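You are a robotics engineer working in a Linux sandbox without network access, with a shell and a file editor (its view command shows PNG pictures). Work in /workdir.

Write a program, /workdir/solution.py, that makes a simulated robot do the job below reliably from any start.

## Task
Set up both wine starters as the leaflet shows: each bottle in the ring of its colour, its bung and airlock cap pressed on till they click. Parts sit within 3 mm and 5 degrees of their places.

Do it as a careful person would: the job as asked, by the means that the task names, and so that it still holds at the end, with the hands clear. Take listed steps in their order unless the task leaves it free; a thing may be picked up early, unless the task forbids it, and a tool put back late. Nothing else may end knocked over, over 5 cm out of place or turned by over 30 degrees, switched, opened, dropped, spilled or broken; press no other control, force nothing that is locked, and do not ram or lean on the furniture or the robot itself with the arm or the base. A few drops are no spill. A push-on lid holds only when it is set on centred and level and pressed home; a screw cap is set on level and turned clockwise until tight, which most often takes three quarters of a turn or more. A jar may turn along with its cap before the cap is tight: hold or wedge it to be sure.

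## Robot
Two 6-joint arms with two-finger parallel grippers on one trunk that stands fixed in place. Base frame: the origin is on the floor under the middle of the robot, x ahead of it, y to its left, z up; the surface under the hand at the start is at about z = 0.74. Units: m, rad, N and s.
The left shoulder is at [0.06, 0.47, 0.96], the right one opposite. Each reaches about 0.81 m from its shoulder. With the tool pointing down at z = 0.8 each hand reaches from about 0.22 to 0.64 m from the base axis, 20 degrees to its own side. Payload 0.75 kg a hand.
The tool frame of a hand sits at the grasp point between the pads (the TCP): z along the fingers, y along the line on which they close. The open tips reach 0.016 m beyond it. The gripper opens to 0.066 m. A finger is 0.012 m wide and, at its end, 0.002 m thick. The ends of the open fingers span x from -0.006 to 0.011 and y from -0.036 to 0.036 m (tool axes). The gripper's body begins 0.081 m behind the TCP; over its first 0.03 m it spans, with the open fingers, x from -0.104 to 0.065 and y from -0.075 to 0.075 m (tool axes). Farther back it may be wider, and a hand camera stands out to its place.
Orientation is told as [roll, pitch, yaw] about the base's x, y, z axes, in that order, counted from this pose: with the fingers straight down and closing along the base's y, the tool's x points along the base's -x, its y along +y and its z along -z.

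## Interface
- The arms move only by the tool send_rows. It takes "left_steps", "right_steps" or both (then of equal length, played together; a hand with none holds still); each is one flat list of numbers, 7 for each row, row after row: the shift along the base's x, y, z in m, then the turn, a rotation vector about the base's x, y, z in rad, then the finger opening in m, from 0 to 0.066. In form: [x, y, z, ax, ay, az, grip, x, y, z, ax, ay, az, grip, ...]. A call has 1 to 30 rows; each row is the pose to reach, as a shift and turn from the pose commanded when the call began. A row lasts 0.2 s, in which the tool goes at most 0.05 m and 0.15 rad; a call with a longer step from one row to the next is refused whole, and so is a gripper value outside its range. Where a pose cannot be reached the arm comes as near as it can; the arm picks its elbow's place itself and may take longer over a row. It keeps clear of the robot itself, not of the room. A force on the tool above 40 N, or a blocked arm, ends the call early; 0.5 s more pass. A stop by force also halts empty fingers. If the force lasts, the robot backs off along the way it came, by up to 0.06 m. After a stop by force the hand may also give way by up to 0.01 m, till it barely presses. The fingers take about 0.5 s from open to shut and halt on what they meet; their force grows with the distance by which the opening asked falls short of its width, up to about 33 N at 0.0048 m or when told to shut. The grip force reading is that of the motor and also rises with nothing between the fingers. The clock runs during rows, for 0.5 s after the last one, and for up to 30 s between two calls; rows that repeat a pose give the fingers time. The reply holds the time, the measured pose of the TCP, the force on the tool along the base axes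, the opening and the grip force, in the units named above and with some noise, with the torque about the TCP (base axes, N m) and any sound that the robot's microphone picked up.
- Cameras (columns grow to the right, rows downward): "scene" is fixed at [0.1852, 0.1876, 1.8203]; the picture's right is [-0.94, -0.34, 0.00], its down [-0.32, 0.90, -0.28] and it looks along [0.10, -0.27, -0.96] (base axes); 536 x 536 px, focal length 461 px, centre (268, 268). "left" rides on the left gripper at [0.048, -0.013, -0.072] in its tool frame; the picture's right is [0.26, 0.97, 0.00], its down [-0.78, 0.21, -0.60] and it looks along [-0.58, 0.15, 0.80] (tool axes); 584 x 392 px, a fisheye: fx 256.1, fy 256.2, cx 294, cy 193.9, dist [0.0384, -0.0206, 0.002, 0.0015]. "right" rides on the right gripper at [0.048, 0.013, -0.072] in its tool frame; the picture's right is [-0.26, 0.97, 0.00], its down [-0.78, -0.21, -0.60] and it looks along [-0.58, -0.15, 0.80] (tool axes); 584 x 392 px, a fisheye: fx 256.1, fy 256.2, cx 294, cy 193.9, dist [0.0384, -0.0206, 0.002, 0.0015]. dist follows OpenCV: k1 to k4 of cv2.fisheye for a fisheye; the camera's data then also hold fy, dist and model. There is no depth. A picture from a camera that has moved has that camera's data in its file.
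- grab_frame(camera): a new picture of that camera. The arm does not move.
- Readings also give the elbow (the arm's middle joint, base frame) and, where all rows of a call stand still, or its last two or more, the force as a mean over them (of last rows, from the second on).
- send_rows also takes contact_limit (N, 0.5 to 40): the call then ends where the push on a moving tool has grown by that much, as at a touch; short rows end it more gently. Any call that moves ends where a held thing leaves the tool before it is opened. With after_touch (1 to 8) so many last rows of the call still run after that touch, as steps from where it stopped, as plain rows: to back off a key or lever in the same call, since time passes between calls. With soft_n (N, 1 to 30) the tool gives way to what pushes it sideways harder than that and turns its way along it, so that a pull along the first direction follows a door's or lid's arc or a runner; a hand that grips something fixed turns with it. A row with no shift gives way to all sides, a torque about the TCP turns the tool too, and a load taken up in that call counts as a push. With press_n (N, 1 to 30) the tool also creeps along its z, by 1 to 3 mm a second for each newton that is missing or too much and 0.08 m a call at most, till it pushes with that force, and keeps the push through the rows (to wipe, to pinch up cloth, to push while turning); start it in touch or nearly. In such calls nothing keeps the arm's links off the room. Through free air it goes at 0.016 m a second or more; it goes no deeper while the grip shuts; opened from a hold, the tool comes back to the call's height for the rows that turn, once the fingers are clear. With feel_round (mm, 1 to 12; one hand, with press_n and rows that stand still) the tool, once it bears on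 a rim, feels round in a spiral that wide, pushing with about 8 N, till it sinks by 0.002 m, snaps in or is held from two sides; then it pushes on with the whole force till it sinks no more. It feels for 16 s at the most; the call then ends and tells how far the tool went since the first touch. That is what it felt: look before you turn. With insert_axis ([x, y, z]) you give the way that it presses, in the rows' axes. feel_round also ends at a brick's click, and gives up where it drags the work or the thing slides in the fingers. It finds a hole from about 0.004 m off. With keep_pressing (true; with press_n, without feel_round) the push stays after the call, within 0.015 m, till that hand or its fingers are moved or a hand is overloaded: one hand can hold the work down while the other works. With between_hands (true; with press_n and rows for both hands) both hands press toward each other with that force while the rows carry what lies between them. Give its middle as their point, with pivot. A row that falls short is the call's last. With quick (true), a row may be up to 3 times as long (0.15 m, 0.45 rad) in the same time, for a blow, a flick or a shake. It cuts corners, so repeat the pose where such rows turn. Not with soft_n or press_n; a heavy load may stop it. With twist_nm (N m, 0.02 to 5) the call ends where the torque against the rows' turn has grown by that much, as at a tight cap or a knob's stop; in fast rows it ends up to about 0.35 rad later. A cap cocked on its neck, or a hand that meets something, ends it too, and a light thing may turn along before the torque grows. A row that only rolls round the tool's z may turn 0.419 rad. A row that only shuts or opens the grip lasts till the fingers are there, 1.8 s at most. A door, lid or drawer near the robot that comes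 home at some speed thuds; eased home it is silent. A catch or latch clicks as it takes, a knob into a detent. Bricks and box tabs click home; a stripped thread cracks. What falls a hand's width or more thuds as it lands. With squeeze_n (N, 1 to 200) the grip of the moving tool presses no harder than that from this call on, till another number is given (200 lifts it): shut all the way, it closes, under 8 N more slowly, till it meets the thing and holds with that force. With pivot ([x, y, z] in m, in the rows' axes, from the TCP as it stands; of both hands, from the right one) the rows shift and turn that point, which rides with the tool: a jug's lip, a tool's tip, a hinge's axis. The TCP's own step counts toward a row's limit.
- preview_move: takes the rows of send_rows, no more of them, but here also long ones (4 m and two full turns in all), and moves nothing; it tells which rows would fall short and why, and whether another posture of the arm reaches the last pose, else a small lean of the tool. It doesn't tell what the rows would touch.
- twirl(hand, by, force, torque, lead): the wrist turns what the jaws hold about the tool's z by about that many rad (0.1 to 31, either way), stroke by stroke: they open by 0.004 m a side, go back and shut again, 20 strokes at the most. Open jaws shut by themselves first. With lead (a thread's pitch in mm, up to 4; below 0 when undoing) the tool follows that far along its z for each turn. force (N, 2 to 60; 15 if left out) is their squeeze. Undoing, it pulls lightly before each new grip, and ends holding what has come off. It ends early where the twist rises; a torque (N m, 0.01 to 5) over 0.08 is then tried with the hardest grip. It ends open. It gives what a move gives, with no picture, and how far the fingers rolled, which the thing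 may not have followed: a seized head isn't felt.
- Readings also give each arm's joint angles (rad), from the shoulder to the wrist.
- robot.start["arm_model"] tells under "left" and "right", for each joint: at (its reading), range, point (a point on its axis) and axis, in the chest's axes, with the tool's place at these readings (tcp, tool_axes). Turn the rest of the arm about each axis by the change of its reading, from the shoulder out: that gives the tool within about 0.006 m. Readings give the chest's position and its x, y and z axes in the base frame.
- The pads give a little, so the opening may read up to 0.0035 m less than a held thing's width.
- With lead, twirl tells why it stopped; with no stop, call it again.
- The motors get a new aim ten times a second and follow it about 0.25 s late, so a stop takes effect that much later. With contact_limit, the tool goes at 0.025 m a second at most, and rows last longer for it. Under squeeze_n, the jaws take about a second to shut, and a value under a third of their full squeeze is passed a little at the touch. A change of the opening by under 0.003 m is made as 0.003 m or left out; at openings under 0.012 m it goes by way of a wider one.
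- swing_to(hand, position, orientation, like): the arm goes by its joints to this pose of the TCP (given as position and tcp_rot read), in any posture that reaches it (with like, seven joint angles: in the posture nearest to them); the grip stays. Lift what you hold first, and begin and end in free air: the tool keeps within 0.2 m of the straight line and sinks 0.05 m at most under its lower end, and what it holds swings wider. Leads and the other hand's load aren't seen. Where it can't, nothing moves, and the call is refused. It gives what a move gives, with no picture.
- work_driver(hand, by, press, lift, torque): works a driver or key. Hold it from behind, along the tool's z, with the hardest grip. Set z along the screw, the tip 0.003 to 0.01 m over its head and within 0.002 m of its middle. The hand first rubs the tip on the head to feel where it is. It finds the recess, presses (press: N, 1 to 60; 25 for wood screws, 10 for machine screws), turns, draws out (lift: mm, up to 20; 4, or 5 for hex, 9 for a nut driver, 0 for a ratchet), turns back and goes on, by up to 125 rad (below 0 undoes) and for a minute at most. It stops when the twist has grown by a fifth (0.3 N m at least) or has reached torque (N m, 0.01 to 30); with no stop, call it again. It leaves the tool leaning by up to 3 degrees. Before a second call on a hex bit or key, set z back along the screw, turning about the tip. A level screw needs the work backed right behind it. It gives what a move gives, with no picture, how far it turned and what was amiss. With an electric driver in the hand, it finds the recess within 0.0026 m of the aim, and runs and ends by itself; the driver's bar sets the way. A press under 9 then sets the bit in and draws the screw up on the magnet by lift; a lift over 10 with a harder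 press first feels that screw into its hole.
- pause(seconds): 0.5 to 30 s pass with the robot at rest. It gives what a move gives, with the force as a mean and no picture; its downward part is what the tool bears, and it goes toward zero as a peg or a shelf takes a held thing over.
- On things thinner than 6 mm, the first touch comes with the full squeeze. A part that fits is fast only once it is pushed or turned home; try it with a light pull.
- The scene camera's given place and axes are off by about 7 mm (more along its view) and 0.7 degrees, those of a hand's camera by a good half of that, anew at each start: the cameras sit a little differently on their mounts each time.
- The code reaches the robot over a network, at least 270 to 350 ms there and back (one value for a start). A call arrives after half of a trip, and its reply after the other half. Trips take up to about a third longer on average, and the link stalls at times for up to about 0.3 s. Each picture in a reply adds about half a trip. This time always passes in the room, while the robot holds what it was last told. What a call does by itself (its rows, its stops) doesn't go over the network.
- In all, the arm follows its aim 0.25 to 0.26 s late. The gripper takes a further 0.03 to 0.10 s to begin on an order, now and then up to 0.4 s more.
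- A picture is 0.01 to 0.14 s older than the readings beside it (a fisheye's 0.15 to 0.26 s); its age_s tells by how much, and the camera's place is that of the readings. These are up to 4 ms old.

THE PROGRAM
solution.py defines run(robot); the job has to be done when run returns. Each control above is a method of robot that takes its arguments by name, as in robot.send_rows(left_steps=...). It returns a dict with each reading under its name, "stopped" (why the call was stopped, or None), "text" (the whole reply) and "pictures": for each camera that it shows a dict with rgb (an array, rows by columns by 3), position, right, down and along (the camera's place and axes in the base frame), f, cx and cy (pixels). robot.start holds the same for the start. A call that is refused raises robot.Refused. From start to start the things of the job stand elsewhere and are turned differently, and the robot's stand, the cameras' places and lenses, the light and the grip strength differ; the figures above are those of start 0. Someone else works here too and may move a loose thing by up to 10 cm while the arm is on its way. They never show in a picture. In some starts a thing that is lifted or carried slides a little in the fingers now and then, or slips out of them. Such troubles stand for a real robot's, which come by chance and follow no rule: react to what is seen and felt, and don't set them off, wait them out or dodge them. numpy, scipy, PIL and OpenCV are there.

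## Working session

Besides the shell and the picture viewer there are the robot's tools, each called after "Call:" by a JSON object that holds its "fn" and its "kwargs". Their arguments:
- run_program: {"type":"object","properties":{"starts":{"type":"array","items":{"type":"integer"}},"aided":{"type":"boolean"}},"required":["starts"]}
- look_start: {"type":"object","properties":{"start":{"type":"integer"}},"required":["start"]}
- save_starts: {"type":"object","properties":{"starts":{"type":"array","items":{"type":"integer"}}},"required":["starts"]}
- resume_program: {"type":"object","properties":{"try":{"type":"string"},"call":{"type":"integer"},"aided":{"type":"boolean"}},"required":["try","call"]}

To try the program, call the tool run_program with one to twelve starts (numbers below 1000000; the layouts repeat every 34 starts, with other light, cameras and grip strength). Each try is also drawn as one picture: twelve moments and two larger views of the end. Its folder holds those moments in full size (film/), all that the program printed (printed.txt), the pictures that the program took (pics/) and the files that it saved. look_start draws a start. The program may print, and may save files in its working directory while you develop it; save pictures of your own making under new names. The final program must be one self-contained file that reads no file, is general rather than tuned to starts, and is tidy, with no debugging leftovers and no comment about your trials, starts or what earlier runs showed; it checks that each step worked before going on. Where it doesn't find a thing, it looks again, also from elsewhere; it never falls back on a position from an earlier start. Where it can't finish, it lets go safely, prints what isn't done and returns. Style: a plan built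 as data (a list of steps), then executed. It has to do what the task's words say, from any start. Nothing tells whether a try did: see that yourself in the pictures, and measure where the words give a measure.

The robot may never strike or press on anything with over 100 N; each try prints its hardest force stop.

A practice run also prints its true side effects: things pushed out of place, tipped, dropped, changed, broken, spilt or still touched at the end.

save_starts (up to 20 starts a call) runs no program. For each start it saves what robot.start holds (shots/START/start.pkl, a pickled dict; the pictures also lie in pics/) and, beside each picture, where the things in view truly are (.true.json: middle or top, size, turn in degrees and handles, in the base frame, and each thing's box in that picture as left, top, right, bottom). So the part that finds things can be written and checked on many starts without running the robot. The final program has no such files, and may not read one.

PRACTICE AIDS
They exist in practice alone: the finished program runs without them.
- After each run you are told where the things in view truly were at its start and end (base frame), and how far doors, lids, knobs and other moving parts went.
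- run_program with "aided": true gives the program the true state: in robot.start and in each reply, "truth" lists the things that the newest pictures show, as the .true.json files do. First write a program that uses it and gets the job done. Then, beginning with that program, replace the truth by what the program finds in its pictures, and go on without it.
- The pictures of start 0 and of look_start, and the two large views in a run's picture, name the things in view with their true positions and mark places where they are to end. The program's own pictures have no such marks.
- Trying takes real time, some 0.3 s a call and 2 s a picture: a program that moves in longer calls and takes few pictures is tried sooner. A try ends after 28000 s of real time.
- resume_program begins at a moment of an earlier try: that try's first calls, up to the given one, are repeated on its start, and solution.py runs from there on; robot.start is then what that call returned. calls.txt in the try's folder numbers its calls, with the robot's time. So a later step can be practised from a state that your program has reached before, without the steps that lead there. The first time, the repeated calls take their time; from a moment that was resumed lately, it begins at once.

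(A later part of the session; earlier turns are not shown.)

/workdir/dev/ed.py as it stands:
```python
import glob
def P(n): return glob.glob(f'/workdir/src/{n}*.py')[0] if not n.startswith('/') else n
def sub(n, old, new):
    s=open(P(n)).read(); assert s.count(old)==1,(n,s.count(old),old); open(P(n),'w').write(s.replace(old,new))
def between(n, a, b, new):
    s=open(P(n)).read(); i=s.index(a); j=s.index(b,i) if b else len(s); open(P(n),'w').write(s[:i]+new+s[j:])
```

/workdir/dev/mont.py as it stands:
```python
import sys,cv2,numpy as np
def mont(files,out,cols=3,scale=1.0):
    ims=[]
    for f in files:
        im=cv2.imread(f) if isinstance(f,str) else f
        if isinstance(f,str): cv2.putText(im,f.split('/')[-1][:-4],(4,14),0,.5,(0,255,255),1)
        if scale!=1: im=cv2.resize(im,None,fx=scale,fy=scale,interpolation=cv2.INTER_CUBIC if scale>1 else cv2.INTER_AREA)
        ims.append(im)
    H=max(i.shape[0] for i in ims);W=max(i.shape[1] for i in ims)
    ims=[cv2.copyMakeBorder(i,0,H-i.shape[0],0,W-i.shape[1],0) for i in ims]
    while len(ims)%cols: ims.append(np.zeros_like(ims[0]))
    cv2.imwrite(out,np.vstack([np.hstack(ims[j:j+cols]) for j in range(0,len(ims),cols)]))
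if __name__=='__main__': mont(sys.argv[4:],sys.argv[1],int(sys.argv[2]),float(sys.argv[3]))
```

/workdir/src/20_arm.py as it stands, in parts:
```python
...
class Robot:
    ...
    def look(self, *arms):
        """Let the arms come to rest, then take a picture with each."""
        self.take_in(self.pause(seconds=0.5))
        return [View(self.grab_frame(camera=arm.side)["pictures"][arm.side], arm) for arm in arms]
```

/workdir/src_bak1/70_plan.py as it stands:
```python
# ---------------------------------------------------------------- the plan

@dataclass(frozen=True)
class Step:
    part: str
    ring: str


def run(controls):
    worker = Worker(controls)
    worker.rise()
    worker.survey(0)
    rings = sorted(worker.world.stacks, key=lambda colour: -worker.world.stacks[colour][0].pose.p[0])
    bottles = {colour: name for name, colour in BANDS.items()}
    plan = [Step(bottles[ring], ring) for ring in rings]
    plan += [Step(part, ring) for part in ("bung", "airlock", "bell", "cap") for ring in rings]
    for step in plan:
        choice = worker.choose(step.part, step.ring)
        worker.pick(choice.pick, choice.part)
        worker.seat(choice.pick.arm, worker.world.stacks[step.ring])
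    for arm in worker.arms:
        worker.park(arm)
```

```bash
cd /workdir && cat src/60_skills.py
```

```text
# ---------------------------------------------------------------- seating a part

HARDEST = 35  # the force reading at which pressing ends


def in_hand(tool):
    """The freedom of a part between the pads: it may slide along them and swing about the grip."""
    return freedom([2.5 * MM, 0.7 * MM, 2.5 * MM], [1 * DEG, 4 * DEG, 1 * DEG], tool @ PAD, tool.R)


def carrying(arm, planned, target):
    """The pose near a planned one in which the tool has its part at a target."""
    part = planned @ arm.held.pose
    return Pose(target.p, turn_onto(part.axis, target.axis) @ part.R) @ arm.held.pose.inverse()


class Lowering:
    """A hand lowers its part to a target on the table."""

    def __init__(self, hold, target):
        self.arm, self.planned, self.target = hold.arm, hold.tool, target
        self.robot, self.name = self.arm.robot, self.arm.held.name
        self.fitting, self.clicks = FITTINGS[self.name], self.robot.clicks

    @property
    def foot(self):
        return self.arm.held.pose.p

    def position(self):
        """Where the part's foot is, counted from its target."""
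        return self.arm.pose() @ self.foot - self.target.p

    def goal(self, height):
        """The tool pose that has the part's foot at a height."""
        return carrying(self.arm, self.planned, self.target.shifted(height * UP))

    def press(self, end, limit):
        """Go down toward a height, pushing harder at each stall, till a click or a limit of force."""
        arm, bias = self.arm, self.arm.bias
        force, height = 0, self.position()[2]
        while force <= limit and self.robot.clicks == self.clicks and norm(arm.force) < HARDEST:
            arm.payload = self.fitting.weight - force
            arm.step(self.goal(max(height - 4 * MM, end)), self.foot)
            force += 3 * (self.position()[2] > height - 1 * MM)
            height = min(height, self.position()[2])
        arm.bias = bias


class Seating(Lowering):
    """One hand puts its part on a seat while the other hand's camera watches from the side."""

    def __init__(self, hold, stack, world):
        super().__init__(hold, None)
        self.seat, self.world = top_of(stack), world
        self.column = stack[1:] or stack[:1]  # the things that stand as one under the part
        self.offset = Pose(np.zeros(3))  # what the watching camera's reckoned pose is off by

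    def position(self):
        """Where the part's foot is in the frame of the seat."""
        return self.seat.pose.inverse() @ (self.arm.pose() @ self.foot)

    def goal(self, height):
        return carrying(self.arm, self.planned, self.seat.pose @ Pose(height * UP))

    def measure(self, spread):
        """Fit the part, the column and the watching camera to a picture from each hand."""
        views = own, side = self.robot.look(self.arm, self.robot.other(self.arm))
        tool, seat, reckoned, shifts = self.arm.pose(), self.seat, side.pose, freedom([spread] * 3)
        side.pose = reckoned @ self.offset
        part = Thing(self.name, tool @ self.arm.held.pose)
        others, column, slide = [*self.world.things, part], self.column, shifts
        move([part], search([part], in_hand(tool), [own], inertia=0.12))
        if sum(map(len, outlines(column, [own], others))) > 60:
            # The own view leaves open only how far away the column is; the side view settles that.
            move(column, search(column, shifts, [own], others))
            slide = freedom([1 * MM, 1 * MM, spread + 1 * MM], axes=turn_onto(UP, unit(part.pose.p - own.pose.p)))
        move([side], -search(column, 1.3 * shifts, [side], others))
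        move([side, *column], -search([part], slide, [side], others))
        fit([([part], 0.4 * in_hand(tool)), (column, on_seat(seat, spread, 0.4 * DEG)),
             ([side], freedom([spread] * 3, [0.3 * DEG] * 3, part.middle))], views, others)
        if min(showing(part, views, others), showing(part, [side], others), showing(seat, [side], others)) < 0.5:
            raise Trouble(f"the {self.name} and the {seat.name} do not show as they should")
        self.offset, self.arm.held.pose = reckoned.inverse() @ side.pose, tool.inverse() @ part.pose

    def approach(self):
        self.measure(5 * MM)
        self.arm.glide(self.goal(self.fitting.rim + 13 * MM), 0.25)
        self.measure(2 * MM)

    def enter(self):
        """Bring the foot past the rim; where it lands on the rim, lift it and aim again."""
        arm, rim, play = self.arm, self.fitting.rim, self.fitting.play
        for _ in range(8):
            arm.settle(self.goal(rim + 4 * MM), self.foot, 1.5 * play)
            self.measure(1.5 * MM)
            arm.settle(self.goal(rim + 3 * MM), self.foot, play)
            bias = arm.bias
            if self.sink():
                return
            arm.bias = bias
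            arm.glide(self.goal(rim + 7 * MM), 0.2)
        raise Trouble(f"the {self.name} does not go into the {self.seat.name}")

    def sink(self):
        """Go down in small steps and tell whether the foot got past the rim without stalling on it."""
        rim, stalls = self.fitting.rim, 0
        for _ in range(8):
            height = self.position()[2]
            if height < rim - 3 * MM or stalls == 3:
                break
            self.arm.step(self.goal(min(height, rim + 3 * MM) - 3.5 * MM), self.foot)
            stalls += height - 0.8 * MM < self.position()[2] < rim + 1.5 * MM
        return self.position()[2] < rim - 3 * MM

    def finish(self):
        """Press the part home, or bring it to the middle of where it is let go."""
        fitting, held = self.fitting, self.arm.held
        if fitting.drop:
            height = fitting.home + fitting.drop + fitting.grip - (held.pose.inverse() @ PAD)[2]
            self.arm.glide(self.goal(height + 3 * MM), 0.15)
            self.arm.settle(self.goal(height), held.middle, fitting.play, 12)
        else:
            if fitting.clicks:
                self.arm.grip(0)
            self.press(fitting.home, fitting.force)

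    def inspect(self, part):
        """Whether a part that was let go shows at home on its seat."""
        views = own, side = self.robot.look(self.arm, self.robot.other(self.arm))
        side.pose, part.pose = side.pose @ self.offset, home_pose(self.name, self.seat)
        others, shifts = self.world.things, freedom([2 * MM] * 3)
        for view in views:
            move([view], -search([*self.column, part], shifts, [view], others))
        fit([([part], on_seat(part, 1.5 * MM, 2 * DEG)), (self.column, on_seat(self.seat, 1.5 * MM, 0.4 * DEG)),
             ([own], freedom([2 * MM] * 3, [0.3 * DEG] * 3, part.middle))], views, others)
        return showing(part, views, others) > 0.6 and at_home(part, self.seat)


# ---------------------------------------------------------------- skills

# Stations of the left hand as x, y, z, twist and pitch; those of the right hand are mirrored.
PARK = (0.26, 0.47, 1.1, 0, 0)
TOUR = ((0.22, 0.31, 1.06, 1.0, -0.12), (0.20, -0.05, 1.06, 0.95, 0.22), (0.37, 0.24, 1.06, 0.6, 0.08),
        (0.45, 0.20, 1.06, 1.05, -0.28), (0.48, 0.19, 1.06, -0.26, 0.02), (0.41, 0.28, 1.06, -0.8, -0.38),
        (0.49, 0.40, 1.06, -1.2, -0.37))
AWKWARD = 3.5  # the cost from which a part is rather set down and taken anew


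def station(arm, x, y, z, twist, pitch):
    side = np.sign(arm.shoulder[1])
    place = np.array([x, side * y, z])
    return arm.solve(Pose(place, tool_axes(arm.heading(place) + side * twist, pitch)))


class Worker:
    """The robot's skills. Each checks its outcome and raises Trouble if that is amiss."""

    def __init__(self, controls):
        self.robot, self.world = Robot(controls), World()
        self.arms, self.random = self.robot.arms, np.random.default_rng(0)
        self.variety = 0.0  # how much looks and holds differ from the usual ones, up to 1

    def whim(self):
        return self.variety * self.random.uniform(0, 1.5)

    def travel(self, arm, goal):
        if goal is None:
            raise Trouble(f"the {arm.side} arm does not reach")
        if np.abs(goal - arm.q).max() > 0.03:
            for leg in route(arm, goal, [*self.world.obstacles(), Limb(self.robot.other(arm))]):
                arm.follow(leg, 0.6 if arm.held else 1.0)

    def park(self, arm):
        self.travel(arm, station(arm, *PARK))

    def rise(self):
        """Lift both hands from any posture by the shoulder, then swing them aside."""
        for arm in self.arms:
            path = [arm.q]
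            while arm.pose(path[-1]).p[2] < 1.06 and len(path) < 90:
                path.append(path[-1] + [0, -0.02, 0, 0, 0.02 * (path[-1][4] < 2), 0])
            arm.follow(path)
        for arm in sorted(self.arms, key=lambda arm: norm(arm.pose().p - arm.pose(station(arm, *PARK)).p)):
            arm.swing(station(arm, *PARK))

    def withdraw(self):
        """Empty both hands safely and take them clear of the table."""
        for arm in sorted(self.arms, key=lambda arm: arm.held is not None):
            arm.payload = arm.held and FITTINGS[arm.held.name].weight or 0.0
            if arm.held:
                self.put_away(arm)
            elif clearances(arm, [arm.q], arm.gap, self.world.things)[0] < ROOM:
                self.back_off(arm)
            try:
                self.park(arm)
            except Trouble:
                if not any(each.held for each in self.arms):
                    self.rise()

    def tour(self, variety):
        """Pictures of the table from both hands, from stations that vary by so much."""
        views = []
        for arm in self.arms:
            arm.grip(OPEN)
            for values in (*TOUR, PARK):
                change = variety * self.random.uniform(-1, 1, 5) * [0.03, 0.04, 0, 0.3, 0.1] * (values != PARK)
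                q = station(arm, *(values + change))
                if q is not None:
                    arm.follow(np.linspace(arm.q, q, 20)[1:])
                    views += self.robot.look(arm)
        return views

    def survey(self):
        """Take stock with empty hands; look again from elsewhere if something is missing."""
        first = self.world.board is None
        self.rise() if first else self.withdraw()
        views = self.tour(self.variety)
        if first:
            calibrate(self.arms, views)
        world = self.world.take_stock(views)
        if any(map(world.missing, FITTINGS)):
            world = self.world.take_stock(views + self.tour(1))
        self.world = world

    def find_again(self, arm, part, spread):
        motions = np.hstack([on_table(part, spread), freedom([0, 0, spread / 2])])
        if locate(part, motions, self.robot.look(arm), self.world.things) < 1:
            raise Trouble(f"the {part.name} is not where it was")

    def grips(self, arm):
        return abs(arm.gap - FITTINGS[arm.held.name].width) < 6 * MM

    def check_hold(self, arm):
        """See that the part is in the hand, and how it sits there."""
        name, views = arm.held.name, self.robot.look(arm)
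        tool = arm.pose()
        part = Thing(name, tool @ arm.held.pose)
        if not self.grips(arm) or not any(locate(part, size * in_hand(tool), views, ()) > 0.8 for size in (1, 2.5)):
            raise Trouble(f"the {name} is not in the hand as it should be")
        arm.held.pose = tool.inverse() @ part.pose

    def grasp(self, hold, part):
        """Close in on a part, looking at each stage, and take hold of it."""
        arm, fitting = hold.arm, FITTINGS[part.name]
        grasp = part.pose.inverse() @ hold.tool
        self.park(self.robot.other(arm))
        self.travel(arm, arm.solve(backed(hold.tool)))
        arm.grip(opening_for(part.name))
        for spread, way in ((6 * MM, BACK_OFF / 2), (3 * MM, 4 * MM)):
            self.find_again(arm, part, spread)
            arm.glide(backed(part.pose @ grasp, way), 0.3)
        self.find_again(arm, part, 2 * MM)
        arm.settle(part.pose @ grasp, PAD, fitting.play)
        arm.grip(0, fitting.squeeze)
        held = arm.pose().inverse() @ part.pose
        arm.held = Thing(part.name, held.shifted([0, -(held @ (fitting.grip * UP))[1], 0]))
        self.world.loose.remove(part)
        self.check_hold(arm)

    def pick(self, hold, part):
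        arm = hold.arm
        self.grasp(hold, part)
        arm.payload, self.robot.clicks = FITTINGS[part.name].weight, 0
        arm.glide(arm.pose().shifted(LIFT * UP), 0.25)
        self.check_hold(arm)

    def back_off(self, arm):
        """Draw the hand back along its fingers, as far as the arm allows."""
        paths = (arm.line(arm.pose(), backed(arm.pose(), share * BACK_OFF)) for share in (1, 0.6, 0.3))
        arm.follow(next(filter(None, paths), [arm.q]), 0.3)

    def let_go(self, arm):
        """Open the hand and draw it back; returns the part where it was left."""
        part = Thing(arm.held.name, arm.pose() @ arm.held.pose)
        if arm.payload:
            arm.bear(0)
        arm.held = None
        self.world.loose.append(part)
        arm.grip(opening_for(part.name))
        self.back_off(arm)
        return part

    def set_down(self, hold, target):
        """Lower the held part till the table bears it, and let go."""
        arm, lowering = hold.arm, Lowering(hold, target)
        self.travel(arm, arm.solve(lowering.goal(LIFT)))
        arm.glide(lowering.goal(7 * MM), 0.25)
        arm.settle(lowering.goal(4 * MM), lowering.foot, 1 * MM)
        lowering.press(-4 * MM, 0 if not lowering.fitting.weight else 3)
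        self.let_go(arm)

    def put_away(self, arm):
        """Empty a hand: let go of what is borne already, set anything else down on a free place."""
        part = Thing(arm.held.name, arm.pose() @ arm.held.pose)
        borne = (part.pose @ part.surface)[:, 2].min() < TABLE + 8 * MM
        if borne or not self.grips(arm) or any(entered(part, stack) for stack in self.world.stacks.values()):
            self.let_go(arm)
            return
        places = sorted(self.world.free_places(), key=lambda place: norm(place - part.pose.p))
        for target in itertools.chain(map(Pose, places), *(resting_poses(part.name, place) for place in places[:20])):
            hold = best_hold(arm, part.name, target, arm.held.pose.inverse(), self.world.obstacles(), self.whim)
            if hold:
                self.set_down(hold, target)
                return
        raise Trouble(f"there is no place for the {part.name}")

    def watch(self, hold, seat):
        """Bring the free hand to where it sees the top of a seat across the other hand's view."""
        arm, helper = hold.arm, self.robot.other(hold.arm)
        point = seat.pose @ ((seat.height + (30 if arm.held.name in BANDS else 5) * MM) * UP)
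        tools = (hold.tool, hold.tool.shifted(LIFT * UP), backed(hold.tool))
        busy = Limb(arm, arm.q, *(q for q in map(arm.solve, tools) if q is not None))
        hiding = [thing for thing in self.world.things if norm(level(thing.pose.p - point)) > 0.02]
        self.travel(helper, outlook(helper, point, looks_across(helper, point, point - (hold.tool @ arm.mount).p),
                                    [*self.world.obstacles(), busy], hiding + self.world.furniture, self.whim))

    def peek(self, airlock):
        """Look down into an airlock and tell whether a bell hides its red floor."""
        mouth = airlock.pose @ (airlock.height * UP)
        arm, seen = min(self.arms, key=lambda arm: norm(arm.shoulder - mouth)), replace(airlock)
        self.park(self.robot.other(arm))
        self.travel(arm, outlook(arm, mouth, looks_down(arm, mouth), self.world.obstacles(), (), self.whim))
        arm.grip(OPEN)
        view, = self.robot.look(arm)
        if locate(seen, freedom([3 * MM] * 3), [view], ()) < 0.8:
            raise Trouble("the airlock does not show from above")
        return bell_shows(seen, view)

    def seat(self, arm, stack):
        """Put the held part on top of a stack."""
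        name, seat = arm.held.name, top_of(stack)
        target = home_pose(name, seat).shifted(FITTINGS[name].drop * UP)
        obstacles = self.world.obstacles(*stack[-2:])
        hold = best_hold(arm, name, target, arm.held.pose.inverse(), obstacles, self.whim, 0.03)
        if hold is None:
            raise Trouble(f"the {name} cannot be seated as it is held")
        self.travel(arm, arm.solve(hold.tool.shifted(LIFT * UP)))
        self.watch(hold, seat)
        seating = Seating(hold, stack, self.world)
        seating.approach()
        seating.enter()
        self.conclude(seating, stack)

    def reseat(self, part, stack):
        """Take a part that rests in its seat once more and press it home."""
        obstacles = self.world.obstacles(part, *stack[-2:])
        choice = best_move(self.arms, part, part.pose, (obstacles, obstacles), True, self.whim)
        if choice is None:
            raise Trouble(f"the {part.name} cannot be reached")
        self.grasp(choice.pick, part)
        self.watch(choice.pick, top_of(stack))
        seating = Seating(choice.pick, stack, self.world)
        seating.measure(3 * MM)
        self.conclude(seating, stack)

    def conclude(self, seating, stack):
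        seating.finish()
        part, seat = self.let_go(seating.arm), seating.seat
        if not (self.peek(seat) if part.name == "bell" else seating.inspect(part)):
            raise Trouble(f"the {part.name} does not sit right on the {seat.name}")
        if not self.is_fast(part):
            raise Trouble(f"the {part.name} has not clicked")
        self.accept(part, stack)
        self.park(self.robot.other(seating.arm))

    def is_fast(self, part):
        """Whether a click was heard since a part was picked up, if it is one that needs it."""
        return self.robot.clicks > 0 or not FITTINGS[part.name].clicks

    def accept(self, part, stack):
        part.pose, self.robot.clicks = home_pose(part.name, top_of(stack)), 0
        self.world.loose = [thing for thing in self.world.loose if thing is not part]
        stack.append(part)

    def choose(self, name, stack):
        """The move that takes a loose part to a stack or, failing a good one, nearer to it."""
        target = home_pose(name, top_of(stack)).shifted(FITTINGS[name].drop * UP)
        side = np.sign(2 * stack[0].pose.p[1] - sum(each[0].pose.p[1] for each in self.world.stacks.values()))
        parts = sorted((part for part in self.world.loose if part.name == name), key=lambda part: -side * part.pose.p[1])
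        options = []
        for rank, part in enumerate(parts):
            obstacles = self.world.obstacles(part), self.world.obstacles(part, *stack[-2:])
            direct = best_move(self.arms, part, target, obstacles, True, self.whim)
            options += [(direct.cost + 2 * rank, direct)] if direct else []
            if min((cost for cost, _ in options), default=np.inf) < AWKWARD:
                break
            options += [(cost + 2 * rank, first) for cost, first in self.relays(part, target, obstacles)]
        if not options:
            raise Trouble(f"no {name} is in sight and in reach")
        return min(options, key=lambda option: option[0])[1]

    def relays(self, part, target, obstacles):
        """Moves that set a part down where it can be taken on to a target, with the cost of both."""
        def remoteness(place):
            return max(norm(place - arm.shoulder) for arm in self.arms)

        for place in sorted(self.world.free_places(), key=remoteness)[:24]:
            poses = list(resting_poses(part.name, place, 45 * DEG))
            for pose in poses[2:] if part.pose.axis[2] < -0.5 else poses[:1]:
                second = best_move(self.arms, Thing(part.name, pose), target, obstacles, True, self.whim)
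                first = second and best_move(self.arms, part, pose, obstacles[:1] * 2, False, self.whim)
                if first:
                    yield first.cost + second.cost + AWKWARD, first

    def advance(self, name, stack):
        """Do the next thing that brings a part of that name onto a stack."""
        part = next((part for part in self.world.loose if entered(part, stack)), None)
        if name == "bell" and self.variety and self.peek(top_of(stack)):
            part = part or Thing(name, home_pose(name, top_of(stack)))
        if part and at_home(part, top_of(stack)) and self.is_fast(part):
            self.accept(part, stack)
        elif part:
            self.reseat(part, stack)
        else:
            choice = self.choose(name, stack)
            self.pick(choice.pick, choice.part)
            if choice.seats:
                self.seat(choice.pick.arm, stack)
            else:
                self.set_down(choice.place, choice.target)
```

```bash
cd /workdir && cat src/70_plan.py dev/rec.py dev/drop.py build.sh
```

```text
# ---------------------------------------------------------------- the plan

@dataclass(frozen=True)
class Step:
    """A part that is to be seated on what stands in the ring of a colour."""
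    part: str
    ring: str

    def done(self, world):
        return any(thing.name == self.part for thing in world.stacks[self.ring])

    def __str__(self):
        return f"{self.part} at the {self.ring} ring"


PLAN = [
    Step("plum bottle", "purple"), Step("apple bottle", "yellow"),
    Step("bung", "purple"), Step("bung", "yellow"),
    Step("airlock", "purple"), Step("airlock", "yellow"),
    Step("bell", "purple"), Step("bell", "yellow"),
    Step("cap", "purple"), Step("cap", "yellow"),
]
TRIES = 9  # for each step


def run(controls):
    worker, tries, sure = Worker(controls), Counter(), False

    def undone():
        return [step for step in PLAN if not step.done(worker.world)]

    while undone() and tries[undone()[0]] < TRIES:
        step = undone()[0]
        worker.variety = min(tries[step] / 3, 1)
        tries[step] += 1
        try:
            if not sure:
                worker.survey()
                sure = True
            if step == undone()[0]:
                worker.advance(step.part, worker.world.stacks[step.ring])
        except (Trouble, controls.Refused) as trouble:
            print(f"Trouble with the {step}: {trouble}")
            sure = False
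    for _ in range(3):
        try:
            worker.withdraw()
            break
        except (Trouble, controls.Refused) as trouble:
            print(f"Trouble in clearing the hands: {trouble}")
    print("Not done: " + "; ".join(map(str, undone())) if undone() else "Both wine starters are set up.")


# ---- development recorder (not part of the final program)
import pickle as _pickle, copy as _copy, time as _time
np.set_printoptions(precision=1, suppress=True, linewidth=200)
_LOG, _TXT, _NOW = [], open('trace.txt', 'w'), [0.0]
def _say(*a):
    print(f'[{len(_LOG) - 1} {_NOW[0]:.0f}s]', *a, file=_TXT, flush=True)
class _Recorder:
    def __init__(self, robot):
        self._r = robot; self.start = robot.start; self.Refused = robot.Refused
        _LOG.append(dict(name='start', reply=dict(robot.start)))
    def __getattr__(self, name):
        def call(**kw):
            try: reply = getattr(self._r, name)(**kw)
            except self.Refused as e:
                _LOG.append(dict(name=name, kw=kw, refused=str(e))); _say('REFUSED', name, e); raise
            keep = dict(reply); keep.pop('text', None)
            if keep.get('pictures'): keep['pictures'] = {c: dict(p, rgb=cv2.imencode('.png', np.asarray(p['rgb'], np.uint8))[1]) for c, p in keep['pictures'].items()}
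            _LOG.append(dict(name=name, kw=kw, reply=keep)); _NOW[0] = reply.get('time_s', _NOW[0])
            odd = {k: v for k, v in reply.items() if not k.startswith(('left_', 'right_', 'chest', 'truth', 'pictures', 'text', 'time_s', 'stops so', 'taken', 'head pan')) and 'allow a turn' not in k and v is not None}
            if odd and name != 'preview_move': _say('   !!', str(odd)[:260])
            return reply
        return call
def _plain(t): return (t.name, t.pose.p.copy(), t.pose.R.copy())
def _wrap(owner, name, before=None, after=None):
    get = owner.get if isinstance(owner, dict) else lambda n, d=None: getattr(owner, n, d)
    f = get(name, None)
    if f is None: return
    def g(*a, **k):
        if before: before(*a, **k)
        try: r = f(*a, **k)
        except Trouble as e:
            if not getattr(e, 'told', 0): _say('TROUBLE in', name, ':', e); e.told = 1
            raise
        if after: after(r, *a, **k)
        return r
    if isinstance(owner, dict): owner[name] = g
    else: setattr(owner, name, g)
_G = globals()
def _tag(views, *a, **k):
    for i, v in enumerate(views): v.index = len(_LOG) - len(views) + i
_wrap(Robot, 'look', after=_tag)
_FITS, _QUIET = [], [0]
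def _after_fit(r, free, views, others=(), *a, **k):
    if _QUIET[0]: return
    things = list(dict.fromkeys(b for g, _ in free for b in g if isinstance(b, Thing)))
    _FITS.append(dict(things=[_plain(t) for t in things], others=[_plain(t) for t in others if t not in things and isinstance(t, Thing)],
                      views=[(v.index, v.pose.p.copy(), v.pose.R.copy(), [(b.pose.p, b.pose.R, b.faces) for b in v.fingers], v.arm.balance) for v in views]))
    _say('    fit', len(_FITS) - 1, ' '.join(f"{t.name}:" + '/'.join(f'{showing(t, [v], others):.1f}' for v in views) for t in things))
_wrap(_G, 'fit', after=_after_fit)
def _q1(*a, **k): _QUIET[0] = 1; _say('survey')
def _q0(r, w, *a, **k):
    _QUIET[0] = 0
    _say('stock', ' '.join(f"{t.name}{(t.pose.p * 1e3).round().astype(int).tolist()}" + ('' if t.pose.axis[2] > .99 else f'z{t.pose.axis[2]:.2f}') for t in w.world.things).replace(', ', ','))
    _LOG[-1]['calibration'] = [(a.errors, a.mount.p, a.mount.R, a.balance) for a in w.arms]
_wrap(Worker, 'survey', _q1, _q0)
def _hand(arm):
    h = arm.held.pose; g = h.inverse() @ PAD * 1e3
    return f'pad-on-part h{g[2]:.1f} r{norm(g[:2]):.1f} tilt{np.degrees(angle_between((arm.pose() @ h).axis, UP)):.1f} gap{arm.gap * 1e3:.1f}'
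def _pos(s): 
    return f'{s.position() * 1e3} ang{np.degrees(angle_between((s.arm.pose() @ s.arm.held.pose).axis, (s.target or s.seat.pose).axis)):.1f}'
_wrap(Worker, 'grasp', lambda w, hold, part: _say('PICK', part.name, hold.arm.side, f'cost {hold.cost:.1f} pitch {np.degrees(angle_between(-hold.tool.axis, part.pose.axis)):.0f}', part.pose.p * 1e3))
_wrap(Worker, 'find_again', after=lambda r, w, arm, part, *a: _say('  found', part.pose.p * 1e3, f'tilt{np.degrees(angle_between(part.pose.axis, UP)):.1f}'))
_wrap(Worker, 'check_hold', after=lambda r, w, arm: _say('  hold', _hand(arm)))
_wrap(Seating, 'measure', lambda s, *a, **k: _say('  before ', _pos(s)) if s.arm.held else 0, lambda r, s, *a, **k: _say('  measure', _pos(s), _hand(s.arm), f'seat tilt{np.degrees(angle_between(s.seat.pose.axis, UP)):.1f}', 'offset', s.offset.p * 1e3) if s.arm.held else 0)
_TN = {'bung': 'bored bung', 'airlock': 'airlock', 'bell': 'airlock bell', 'cap': 'airlock cap', 'plum bottle': 'plum starter bottle', 'apple bottle': 'apple starter bottle'}
def _true(thing):
    for e in _LOG[:-4:-1]:
        c = [np.array(t['centre']) for t in e.get('reply', {}).get('truth') or [] if t['name'] == _TN.get(thing.name) and norm(np.array(t['centre']) - thing.middle) < .03]
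        if c: return min(c, key=lambda c: norm(c - thing.middle))
def _true_rel(part, seat):
    a, b = _true(part), _true(seat)
    return '' if a is None or b is None else f'TRUE {(a - b) * 1e3} err {((part.middle - seat.middle) - (a - b)) * 1e3}'
_wrap(Seating, 'measure', after=lambda r, s, *a, **k: _say('    ', s.name, _true_rel(Thing(s.name, s.arm.pose() @ s.arm.held.pose), s.seat)))
def _red(r, airlock, view):
    bell = Thing('bell', home_pose('bell', airlock)); _say('  peek red', round(float(r), 2), _true_rel(bell, airlock))
_wrap(_G, 'bell_shows', after=_red)
_SEAT = [None]
for _n in ('approach', 'enter', 'finish', 'press'):
    _wrap(Lowering if _n == 'press' else Seating, _n, lambda s, *a, _n=_n, **k: (_SEAT.__setitem__(0, s), _say(' ', _n)), lambda r, s, *a, **k: _SEAT.__setitem__(0, None))
def _after_step(r, arm, goal, point):
    s = _SEAT[0]
    if s and s.arm.held: _say('      step', _pos(s), f'load {arm.payload:.0f} fz {arm.force[2]:.0f} gap {arm.gap * 1e3:.1f}')
    else: _say('      step miss', arm.miss(goal, point)[:3] * 1e3)
_wrap(Arm, 'step', after=_after_step)
for _n in ('let_go', 'watch', 'seat', 'set_down', 'withdraw', 'choose', 'rise', 'put_away', 'reseat', 'accept', 'tour'): _wrap(Worker, _n, lambda *a, _n=_n, **k: _say(' ', _n))
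def _pre(w, name, stack):
    if name == 'bell' and PEEK_EMPTY: w.peek(top_of(stack))
PEEK_EMPTY = False
_wrap(Worker, 'advance', _pre); _wrap(Worker, 'conclude')
TRIES = 3
def _home(part, seat):
    m = home_pose(part.name, seat).inverse() @ part.pose
    _say('  home?', part.name, (m @ (part.height / 2 * UP) - part.height / 2 * UP) * 1e3, f'tilt{np.degrees(angle_between(m.axis, UP)):.1f}')
_wrap(_G, 'at_home', _home); _wrap(Seating, 'inspect')
_wrap(Worker, 'choose', after=lambda r, *a: _say('  move cost', f'{r.cost:.1f}', 'seats' if r.seats else f'RELAY to {r.target.p * 1e3}'))
_run = run
def run(robot):
    try: _run(_Recorder(robot))
    finally:
        _LOG[0]['fits'] = _FITS; _pickle.dump(_LOG, open('log.pkl', 'wb')); _say('end; cpu', round(_time.process_time()))


def _drops(controls):
    w = Worker(controls); w.survey(); rnd = np.random.default_rng(int(w.arms[0].q[0] * 1e4) % 1000)
    parts = sorted(w.world.loose, key=lambda t: t.name in BANDS)
    for part in parts:
        try:
            ob = w.world.obstacles(part); ch = best_move(w.arms, part, part.pose, (ob, ob), True, w.whim)
            arm = ch.pick.arm; w.pick(ch.pick, part); h = rnd.uniform(0.05, 0.2) * (0.6 if part.name in BANDS else 1)
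            q = raised(arm, arm.q, arm.pose().p[2] + h)
            if q: arm.follow(q, 0.6)
            arm.glide(arm.pose().turned(turn(np.r_[rnd.normal(size=2) * 0.15, 0]), arm.pose().p))
        except Trouble as e: _say('skip', e)
        for arm in w.arms:
            if arm.held:
                name = arm.held.name; z = (arm.pose() @ arm.held.pose).p[2]
                arm.held, arm.payload = None, 0; arm.grip(OPEN); w.robot.pause(seconds=2); w.robot.look(arm)
                _say('DROPPED', name, f'from {z - TABLE:.2f}', [(t['centre'], t['tilt']) for t in _LOG[-1]['reply']['truth'] if t['name'] == _TN[name]])
    w.rise(); views = w.tour(0) + w.tour(1)
    truth = {(t['name'], tuple(np.round(t['centre'], 2))): t for e in _LOG[-90:] for t in e.get('reply', {}).get('truth') or []}
    w.world.loose = [Thing('plum bottle', Pose(np.r_[t['centre'][:2], TABLE])) for t in truth.values() if 'starter bottle' in t['name']]
    for t in truth.values():
        if t['name'] in _TN.values():
            c = np.array(t['centre']); _say('FINAL', t['name'], t['centre'], t['tilt'], t['yaw'])
            if t['tilt'] < 10 and t['name'] not in ('airlock cap', 'airlock bell'): continue
            arm = min(w.arms, key=lambda a: norm(a.shoulder - c))
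            for pitch, back, yaw in ((35, .075, 0), (35, .02, 0), (5, .05, 1.0)):
                try:
                    w.park(w.robot.other(arm)); axes = tool_axes(arm.heading(c) + yaw, pitch * DEG)
                    w.travel(arm, arm.solve(backed(Pose(c + 0.02 * UP, axes), back + .04 * ('starter' in t['name'])))); w.robot.look(arm); _say('CLOSE', t['name'], t['centre'], t['tilt'], t['yaw'])
                except Trouble as e: _say('skip', e)
_run = _drops
#!/bin/sh
cd /workdir
if [ "$1" = final ]; then cat src/*.py > solution.py; else cat src/*.py dev/rec.py > solution.py; fi
python3 -c "import ast;ast.parse(open('/workdir/solution.py').read())" && wc -l solution.py
```

```bash
cd /workdir/dev && cat fv2.py lab.py | head -120; H=50 python3 fv2.py 023_start10:12p 023_start10:12 023_start10:13 023_start8:17p 023_start8:17; grep -n -B6 -A3 'fit 17 ' ../runs/023_start8/trace.txt; grep -n -B8 -A3 'fit 12 ' ../runs/023_start10/trace.txt
```

```text
"""fv2.py run:fit[p] ... : tiles centred on the first thing, half-size in mm by env H"""
from fv import *
import os
H=float(os.environ.get('H',50))*1e-3; ims=[]; cache={}
for a in sys.argv[1:]:
    run,f=a.split(':')
    if run not in cache: cache={run:rawload(run)}
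    L=cache[run]; T,O,V=rebuild(L,int(f.strip('p')))
    for v in V:
        c=T[0].middle; half=int(np.clip(H/S.norm(c-v.pose.p)*256,20,190))
        im=cv2.resize(draw(v,[] if 'p' in f else T,[t for t in O+T if not(T[0].name=='bell' and t.name=='airlock')],z=200/half,crop=c,half=half),(400,400))
        if v.pose.R[2,1]>0: im=np.ascontiguousarray(im[::-1,::-1])
        cv2.putText(im,f'{a} #{v.index}',(4,16),0,.5,(255,255,0),1); ims.append(im)
n=4 if len(ims)>3 else len(ims); ims+=[0*ims[0]]*(-len(ims)%n)
cv2.imwrite('/workdir/v/m.png',np.vstack([np.hstack(ims[i:i+n]) for i in range(0,len(ims),n)]))
"""offline access to recorded runs"""
import sys,pickle,glob,numpy as np,cv2,time
sys.path.insert(0,'/workdir/dev')
from mont import mont
np.set_printoptions(precision=2,suppress=True,linewidth=200)
import types
S=types.ModuleType('S'); sys.modules['S']=S
for f in sorted(glob.glob('/workdir/src/*.py')): exec(compile(open(f).read(),f,'exec'),S.__dict__)
def load(run):
    L=pickle.load(open(glob.glob(f'/workdir/runs/{run}/log.pkl')[0],'rb'))
    for e in L[1:]:
        for p in (e.get('reply',{}).get('pictures') or {}).values(): p['rgb']=cv2.imdecode(p['rgb'],1)
    return L
class Fake:
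    class Refused(Exception): pass
    def __init__(s,L): s.start=L[0]['reply']
def views(run):
    L=load(run); robot=S.Robot(Fake(L)); V=[]; truth={}
    for i,e in enumerate(L):
        r=e.get('reply') or {}
        if 'left_position' in r: robot.take_in(r)
        for t in r.get('truth') or []:
            if not any(u['name']==t['name'] and np.linalg.norm(np.subtract(u['centre'],t['centre']))<.01 for u in truth.values()): truth[len(truth)]=t
        if e['name']=='grab_frame' and e['kw']['camera'] in('left','right'):
            c=e['kw']['camera']; a=robot.arms[c=='right']; v=S.View(r['pictures'][c],a); v.index=i; v.truth=r.get('truth'); v.raw=r['pictures'][c]['rgb']; V.append(v)
    return robot,V,list(truth.values()),L
def bgr(v): return np.ascontiguousarray(v.raw[:,:,::-1])
SURVEYS=['012_start25','012_start3']+[f'013_start{i}' for i in(0,6,7,8,20,23,29,31)]
def draw(v,things,others=(),z=3,crop=None,half=60,gain=1.):
    """overlay of outlines; crop around a 3-D point"""
    im=np.clip(v.raw[:,:,::-1]*v.arm.balance[::-1]*gain,0,255).astype(np.uint8); o=np.zeros(2)
    if crop is not None:
        c=v.project(np.array(crop,float)); o=np.round(c-half); im=cv2.getRectSubPix(im,(2*half,2*half),tuple(map(float,o+half-.5)))
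    im=cv2.resize(im,None,fx=z,fy=z,interpolation=cv2.INTER_CUBIC)
    for t in things:
        O=S.Outline(t,v,others)
        if not len(O): continue
        w,g=O.edges(1.5)
        for p,a,b in zip(O.pixels,w,g):
            cv2.circle(im,tuple(np.round(((p-o+.5)*z-.5)*16).astype(int)),int(16*max(1,z/3)),(0,255,0) if b>.3 and abs(a)<1.1 else (255,0,255),-1,cv2.LINE_AA,4)
    return im
def true_things(truth):
    out=[]
    for t in truth:
        n={'bored bung':'bung','airlock':'airlock','airlock bell':'bell','airlock cap':'cap','plum starter bottle':'plum bottle','apple starter bottle':'apple bottle'}.get(t['name']); c=np.array(t['centre'])
        if n:
            th=S.Thing(n,S.Pose(c)); th.pose=S.Pose(c-[0,0,th.height/2]); th.tilt=t['tilt']; out.append(th)
        if t['name']=='bottle board':
            a=np.radians(t['yaw']); d=np.array([np.cos(a),np.sin(a),0])*.07; c=np.r_[c[:2],.754]+np.array([-np.sin(a),np.cos(a),0])*.004
            out+=[S.Thing('purple ring',S.Pose(c-d)),S.Thing('yellow ring',S.Pose(c+d))]
    return out
def calibrated(run):
    robot,V,truth,L=views(run); T=true_things(truth)
    for a,(e,p,R,b) in zip(robot.arms,pickle.load(open(f'/workdir/dev/c_{run}.pkl','rb'))): a.errors=e; a.mount=S.Pose(p,R); a.balance=b
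    for v in V: v.place()
    return robot,V,T,truth
49-[130 250s] DROPPED airlock from 0.21 [([0.47, -0.098, 0.758], 90), ([0.485, 0.069, 0.779], 0)]
50-[130 250s] PICK airlock left cost 0.1 pitch 27 [491.5  68.4 739.7]
51-[136 265s]     fit 15 airlock:1.9
52-[136 265s]   found [491.9  68.  738.6] tilt0.5
53-[139 270s]     fit 16 airlock:1.4
54-[139 270s]   found [490.7  67.9 738.8] tilt0.7
55:[142 274s]     fit 17 airlock:1.0
56-[142 274s] TROUBLE in find_again : the airlock is not where it was
57-[142 274s] skip the airlock is not where it was
58-[142 274s] PICK bell right cost 0.3 pitch 35 [ 551.  -427.1  740.7]
29-[96 182s]   found [ 301.8 -341.2  737.2] tilt0.7
30-[99 186s]     fit 9 airlock:1.5
31-[99 186s]   found [ 301.4 -341.2  737.9] tilt0.7
32-[102 190s]     fit 10 airlock:1.1
33-[102 190s]   found [ 302.2 -341.5  738.9] tilt0.6
34-[103 192s]       step miss [-0.2  0.1 -0.8]
35-[106 196s]     fit 11 airlock:1.1
36-[106 196s]   hold pad-on-part h56.4 r0.9 tilt0.3 gap33.6
37:[109 201s]     fit 12 airlock:0.4
38-[109 201s]     fit 13 airlock:0.5
39-[109 201s] TROUBLE in check_hold : the airlock is not in the hand as it should be
40-[109 201s] skip the airlock is not in the hand as it should be
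```

View /workdir/v/m.png

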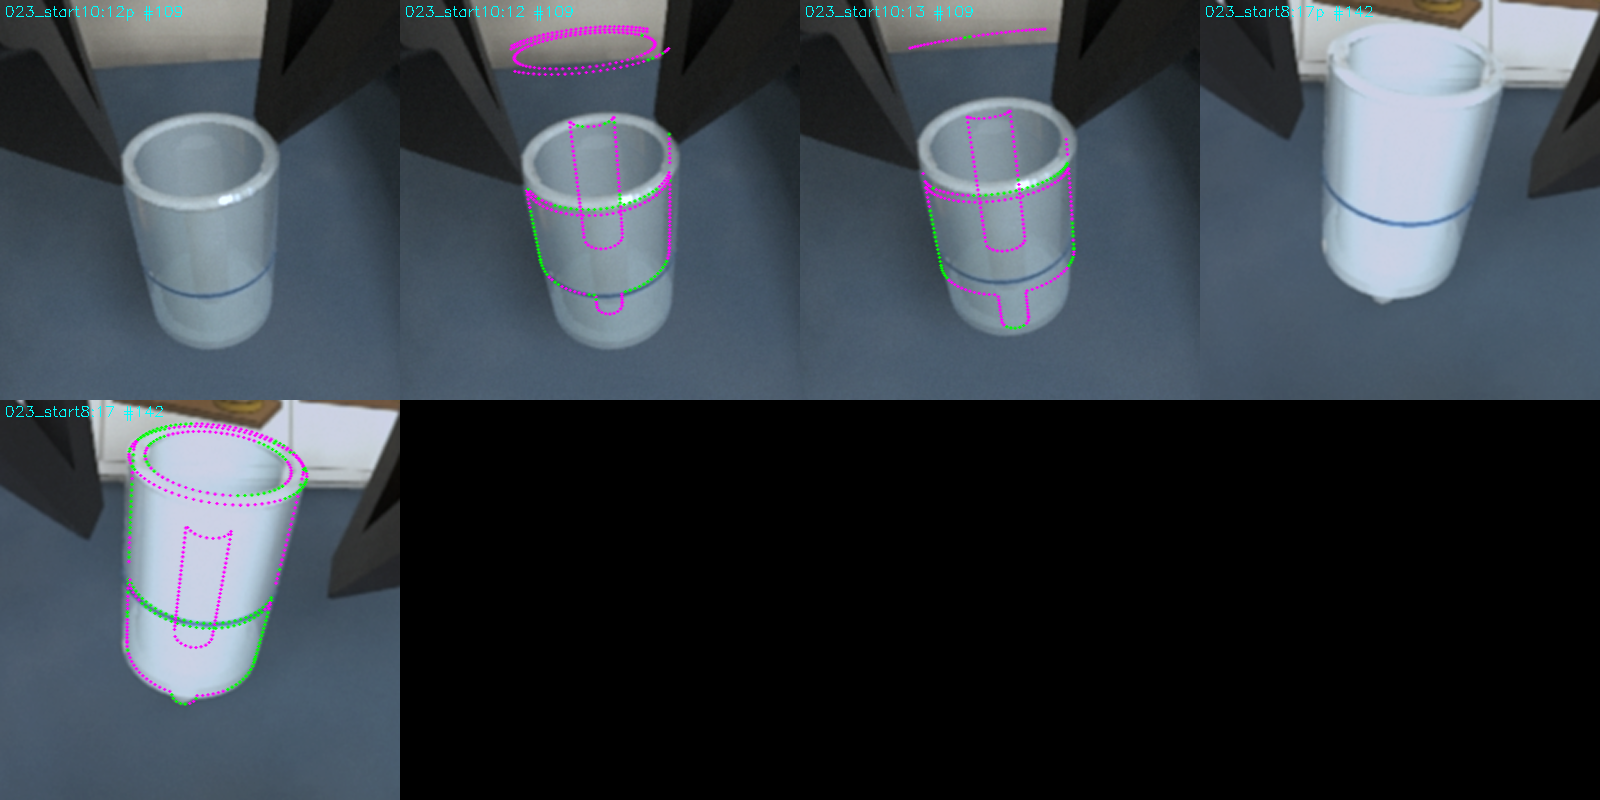

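```bash
cd /workdir/dev && python3 - <<'E'
from ed import *
sub('60','self.robot.look(arm), self.world.things) < 1:','self.robot.look(arm), self.world.things) < 0.75:')
E
sed -i 's/^TRIES = 3/TRIES = 4/' rec.py; cd .. && ./build.sh
```

```text
1938 solution.py
```

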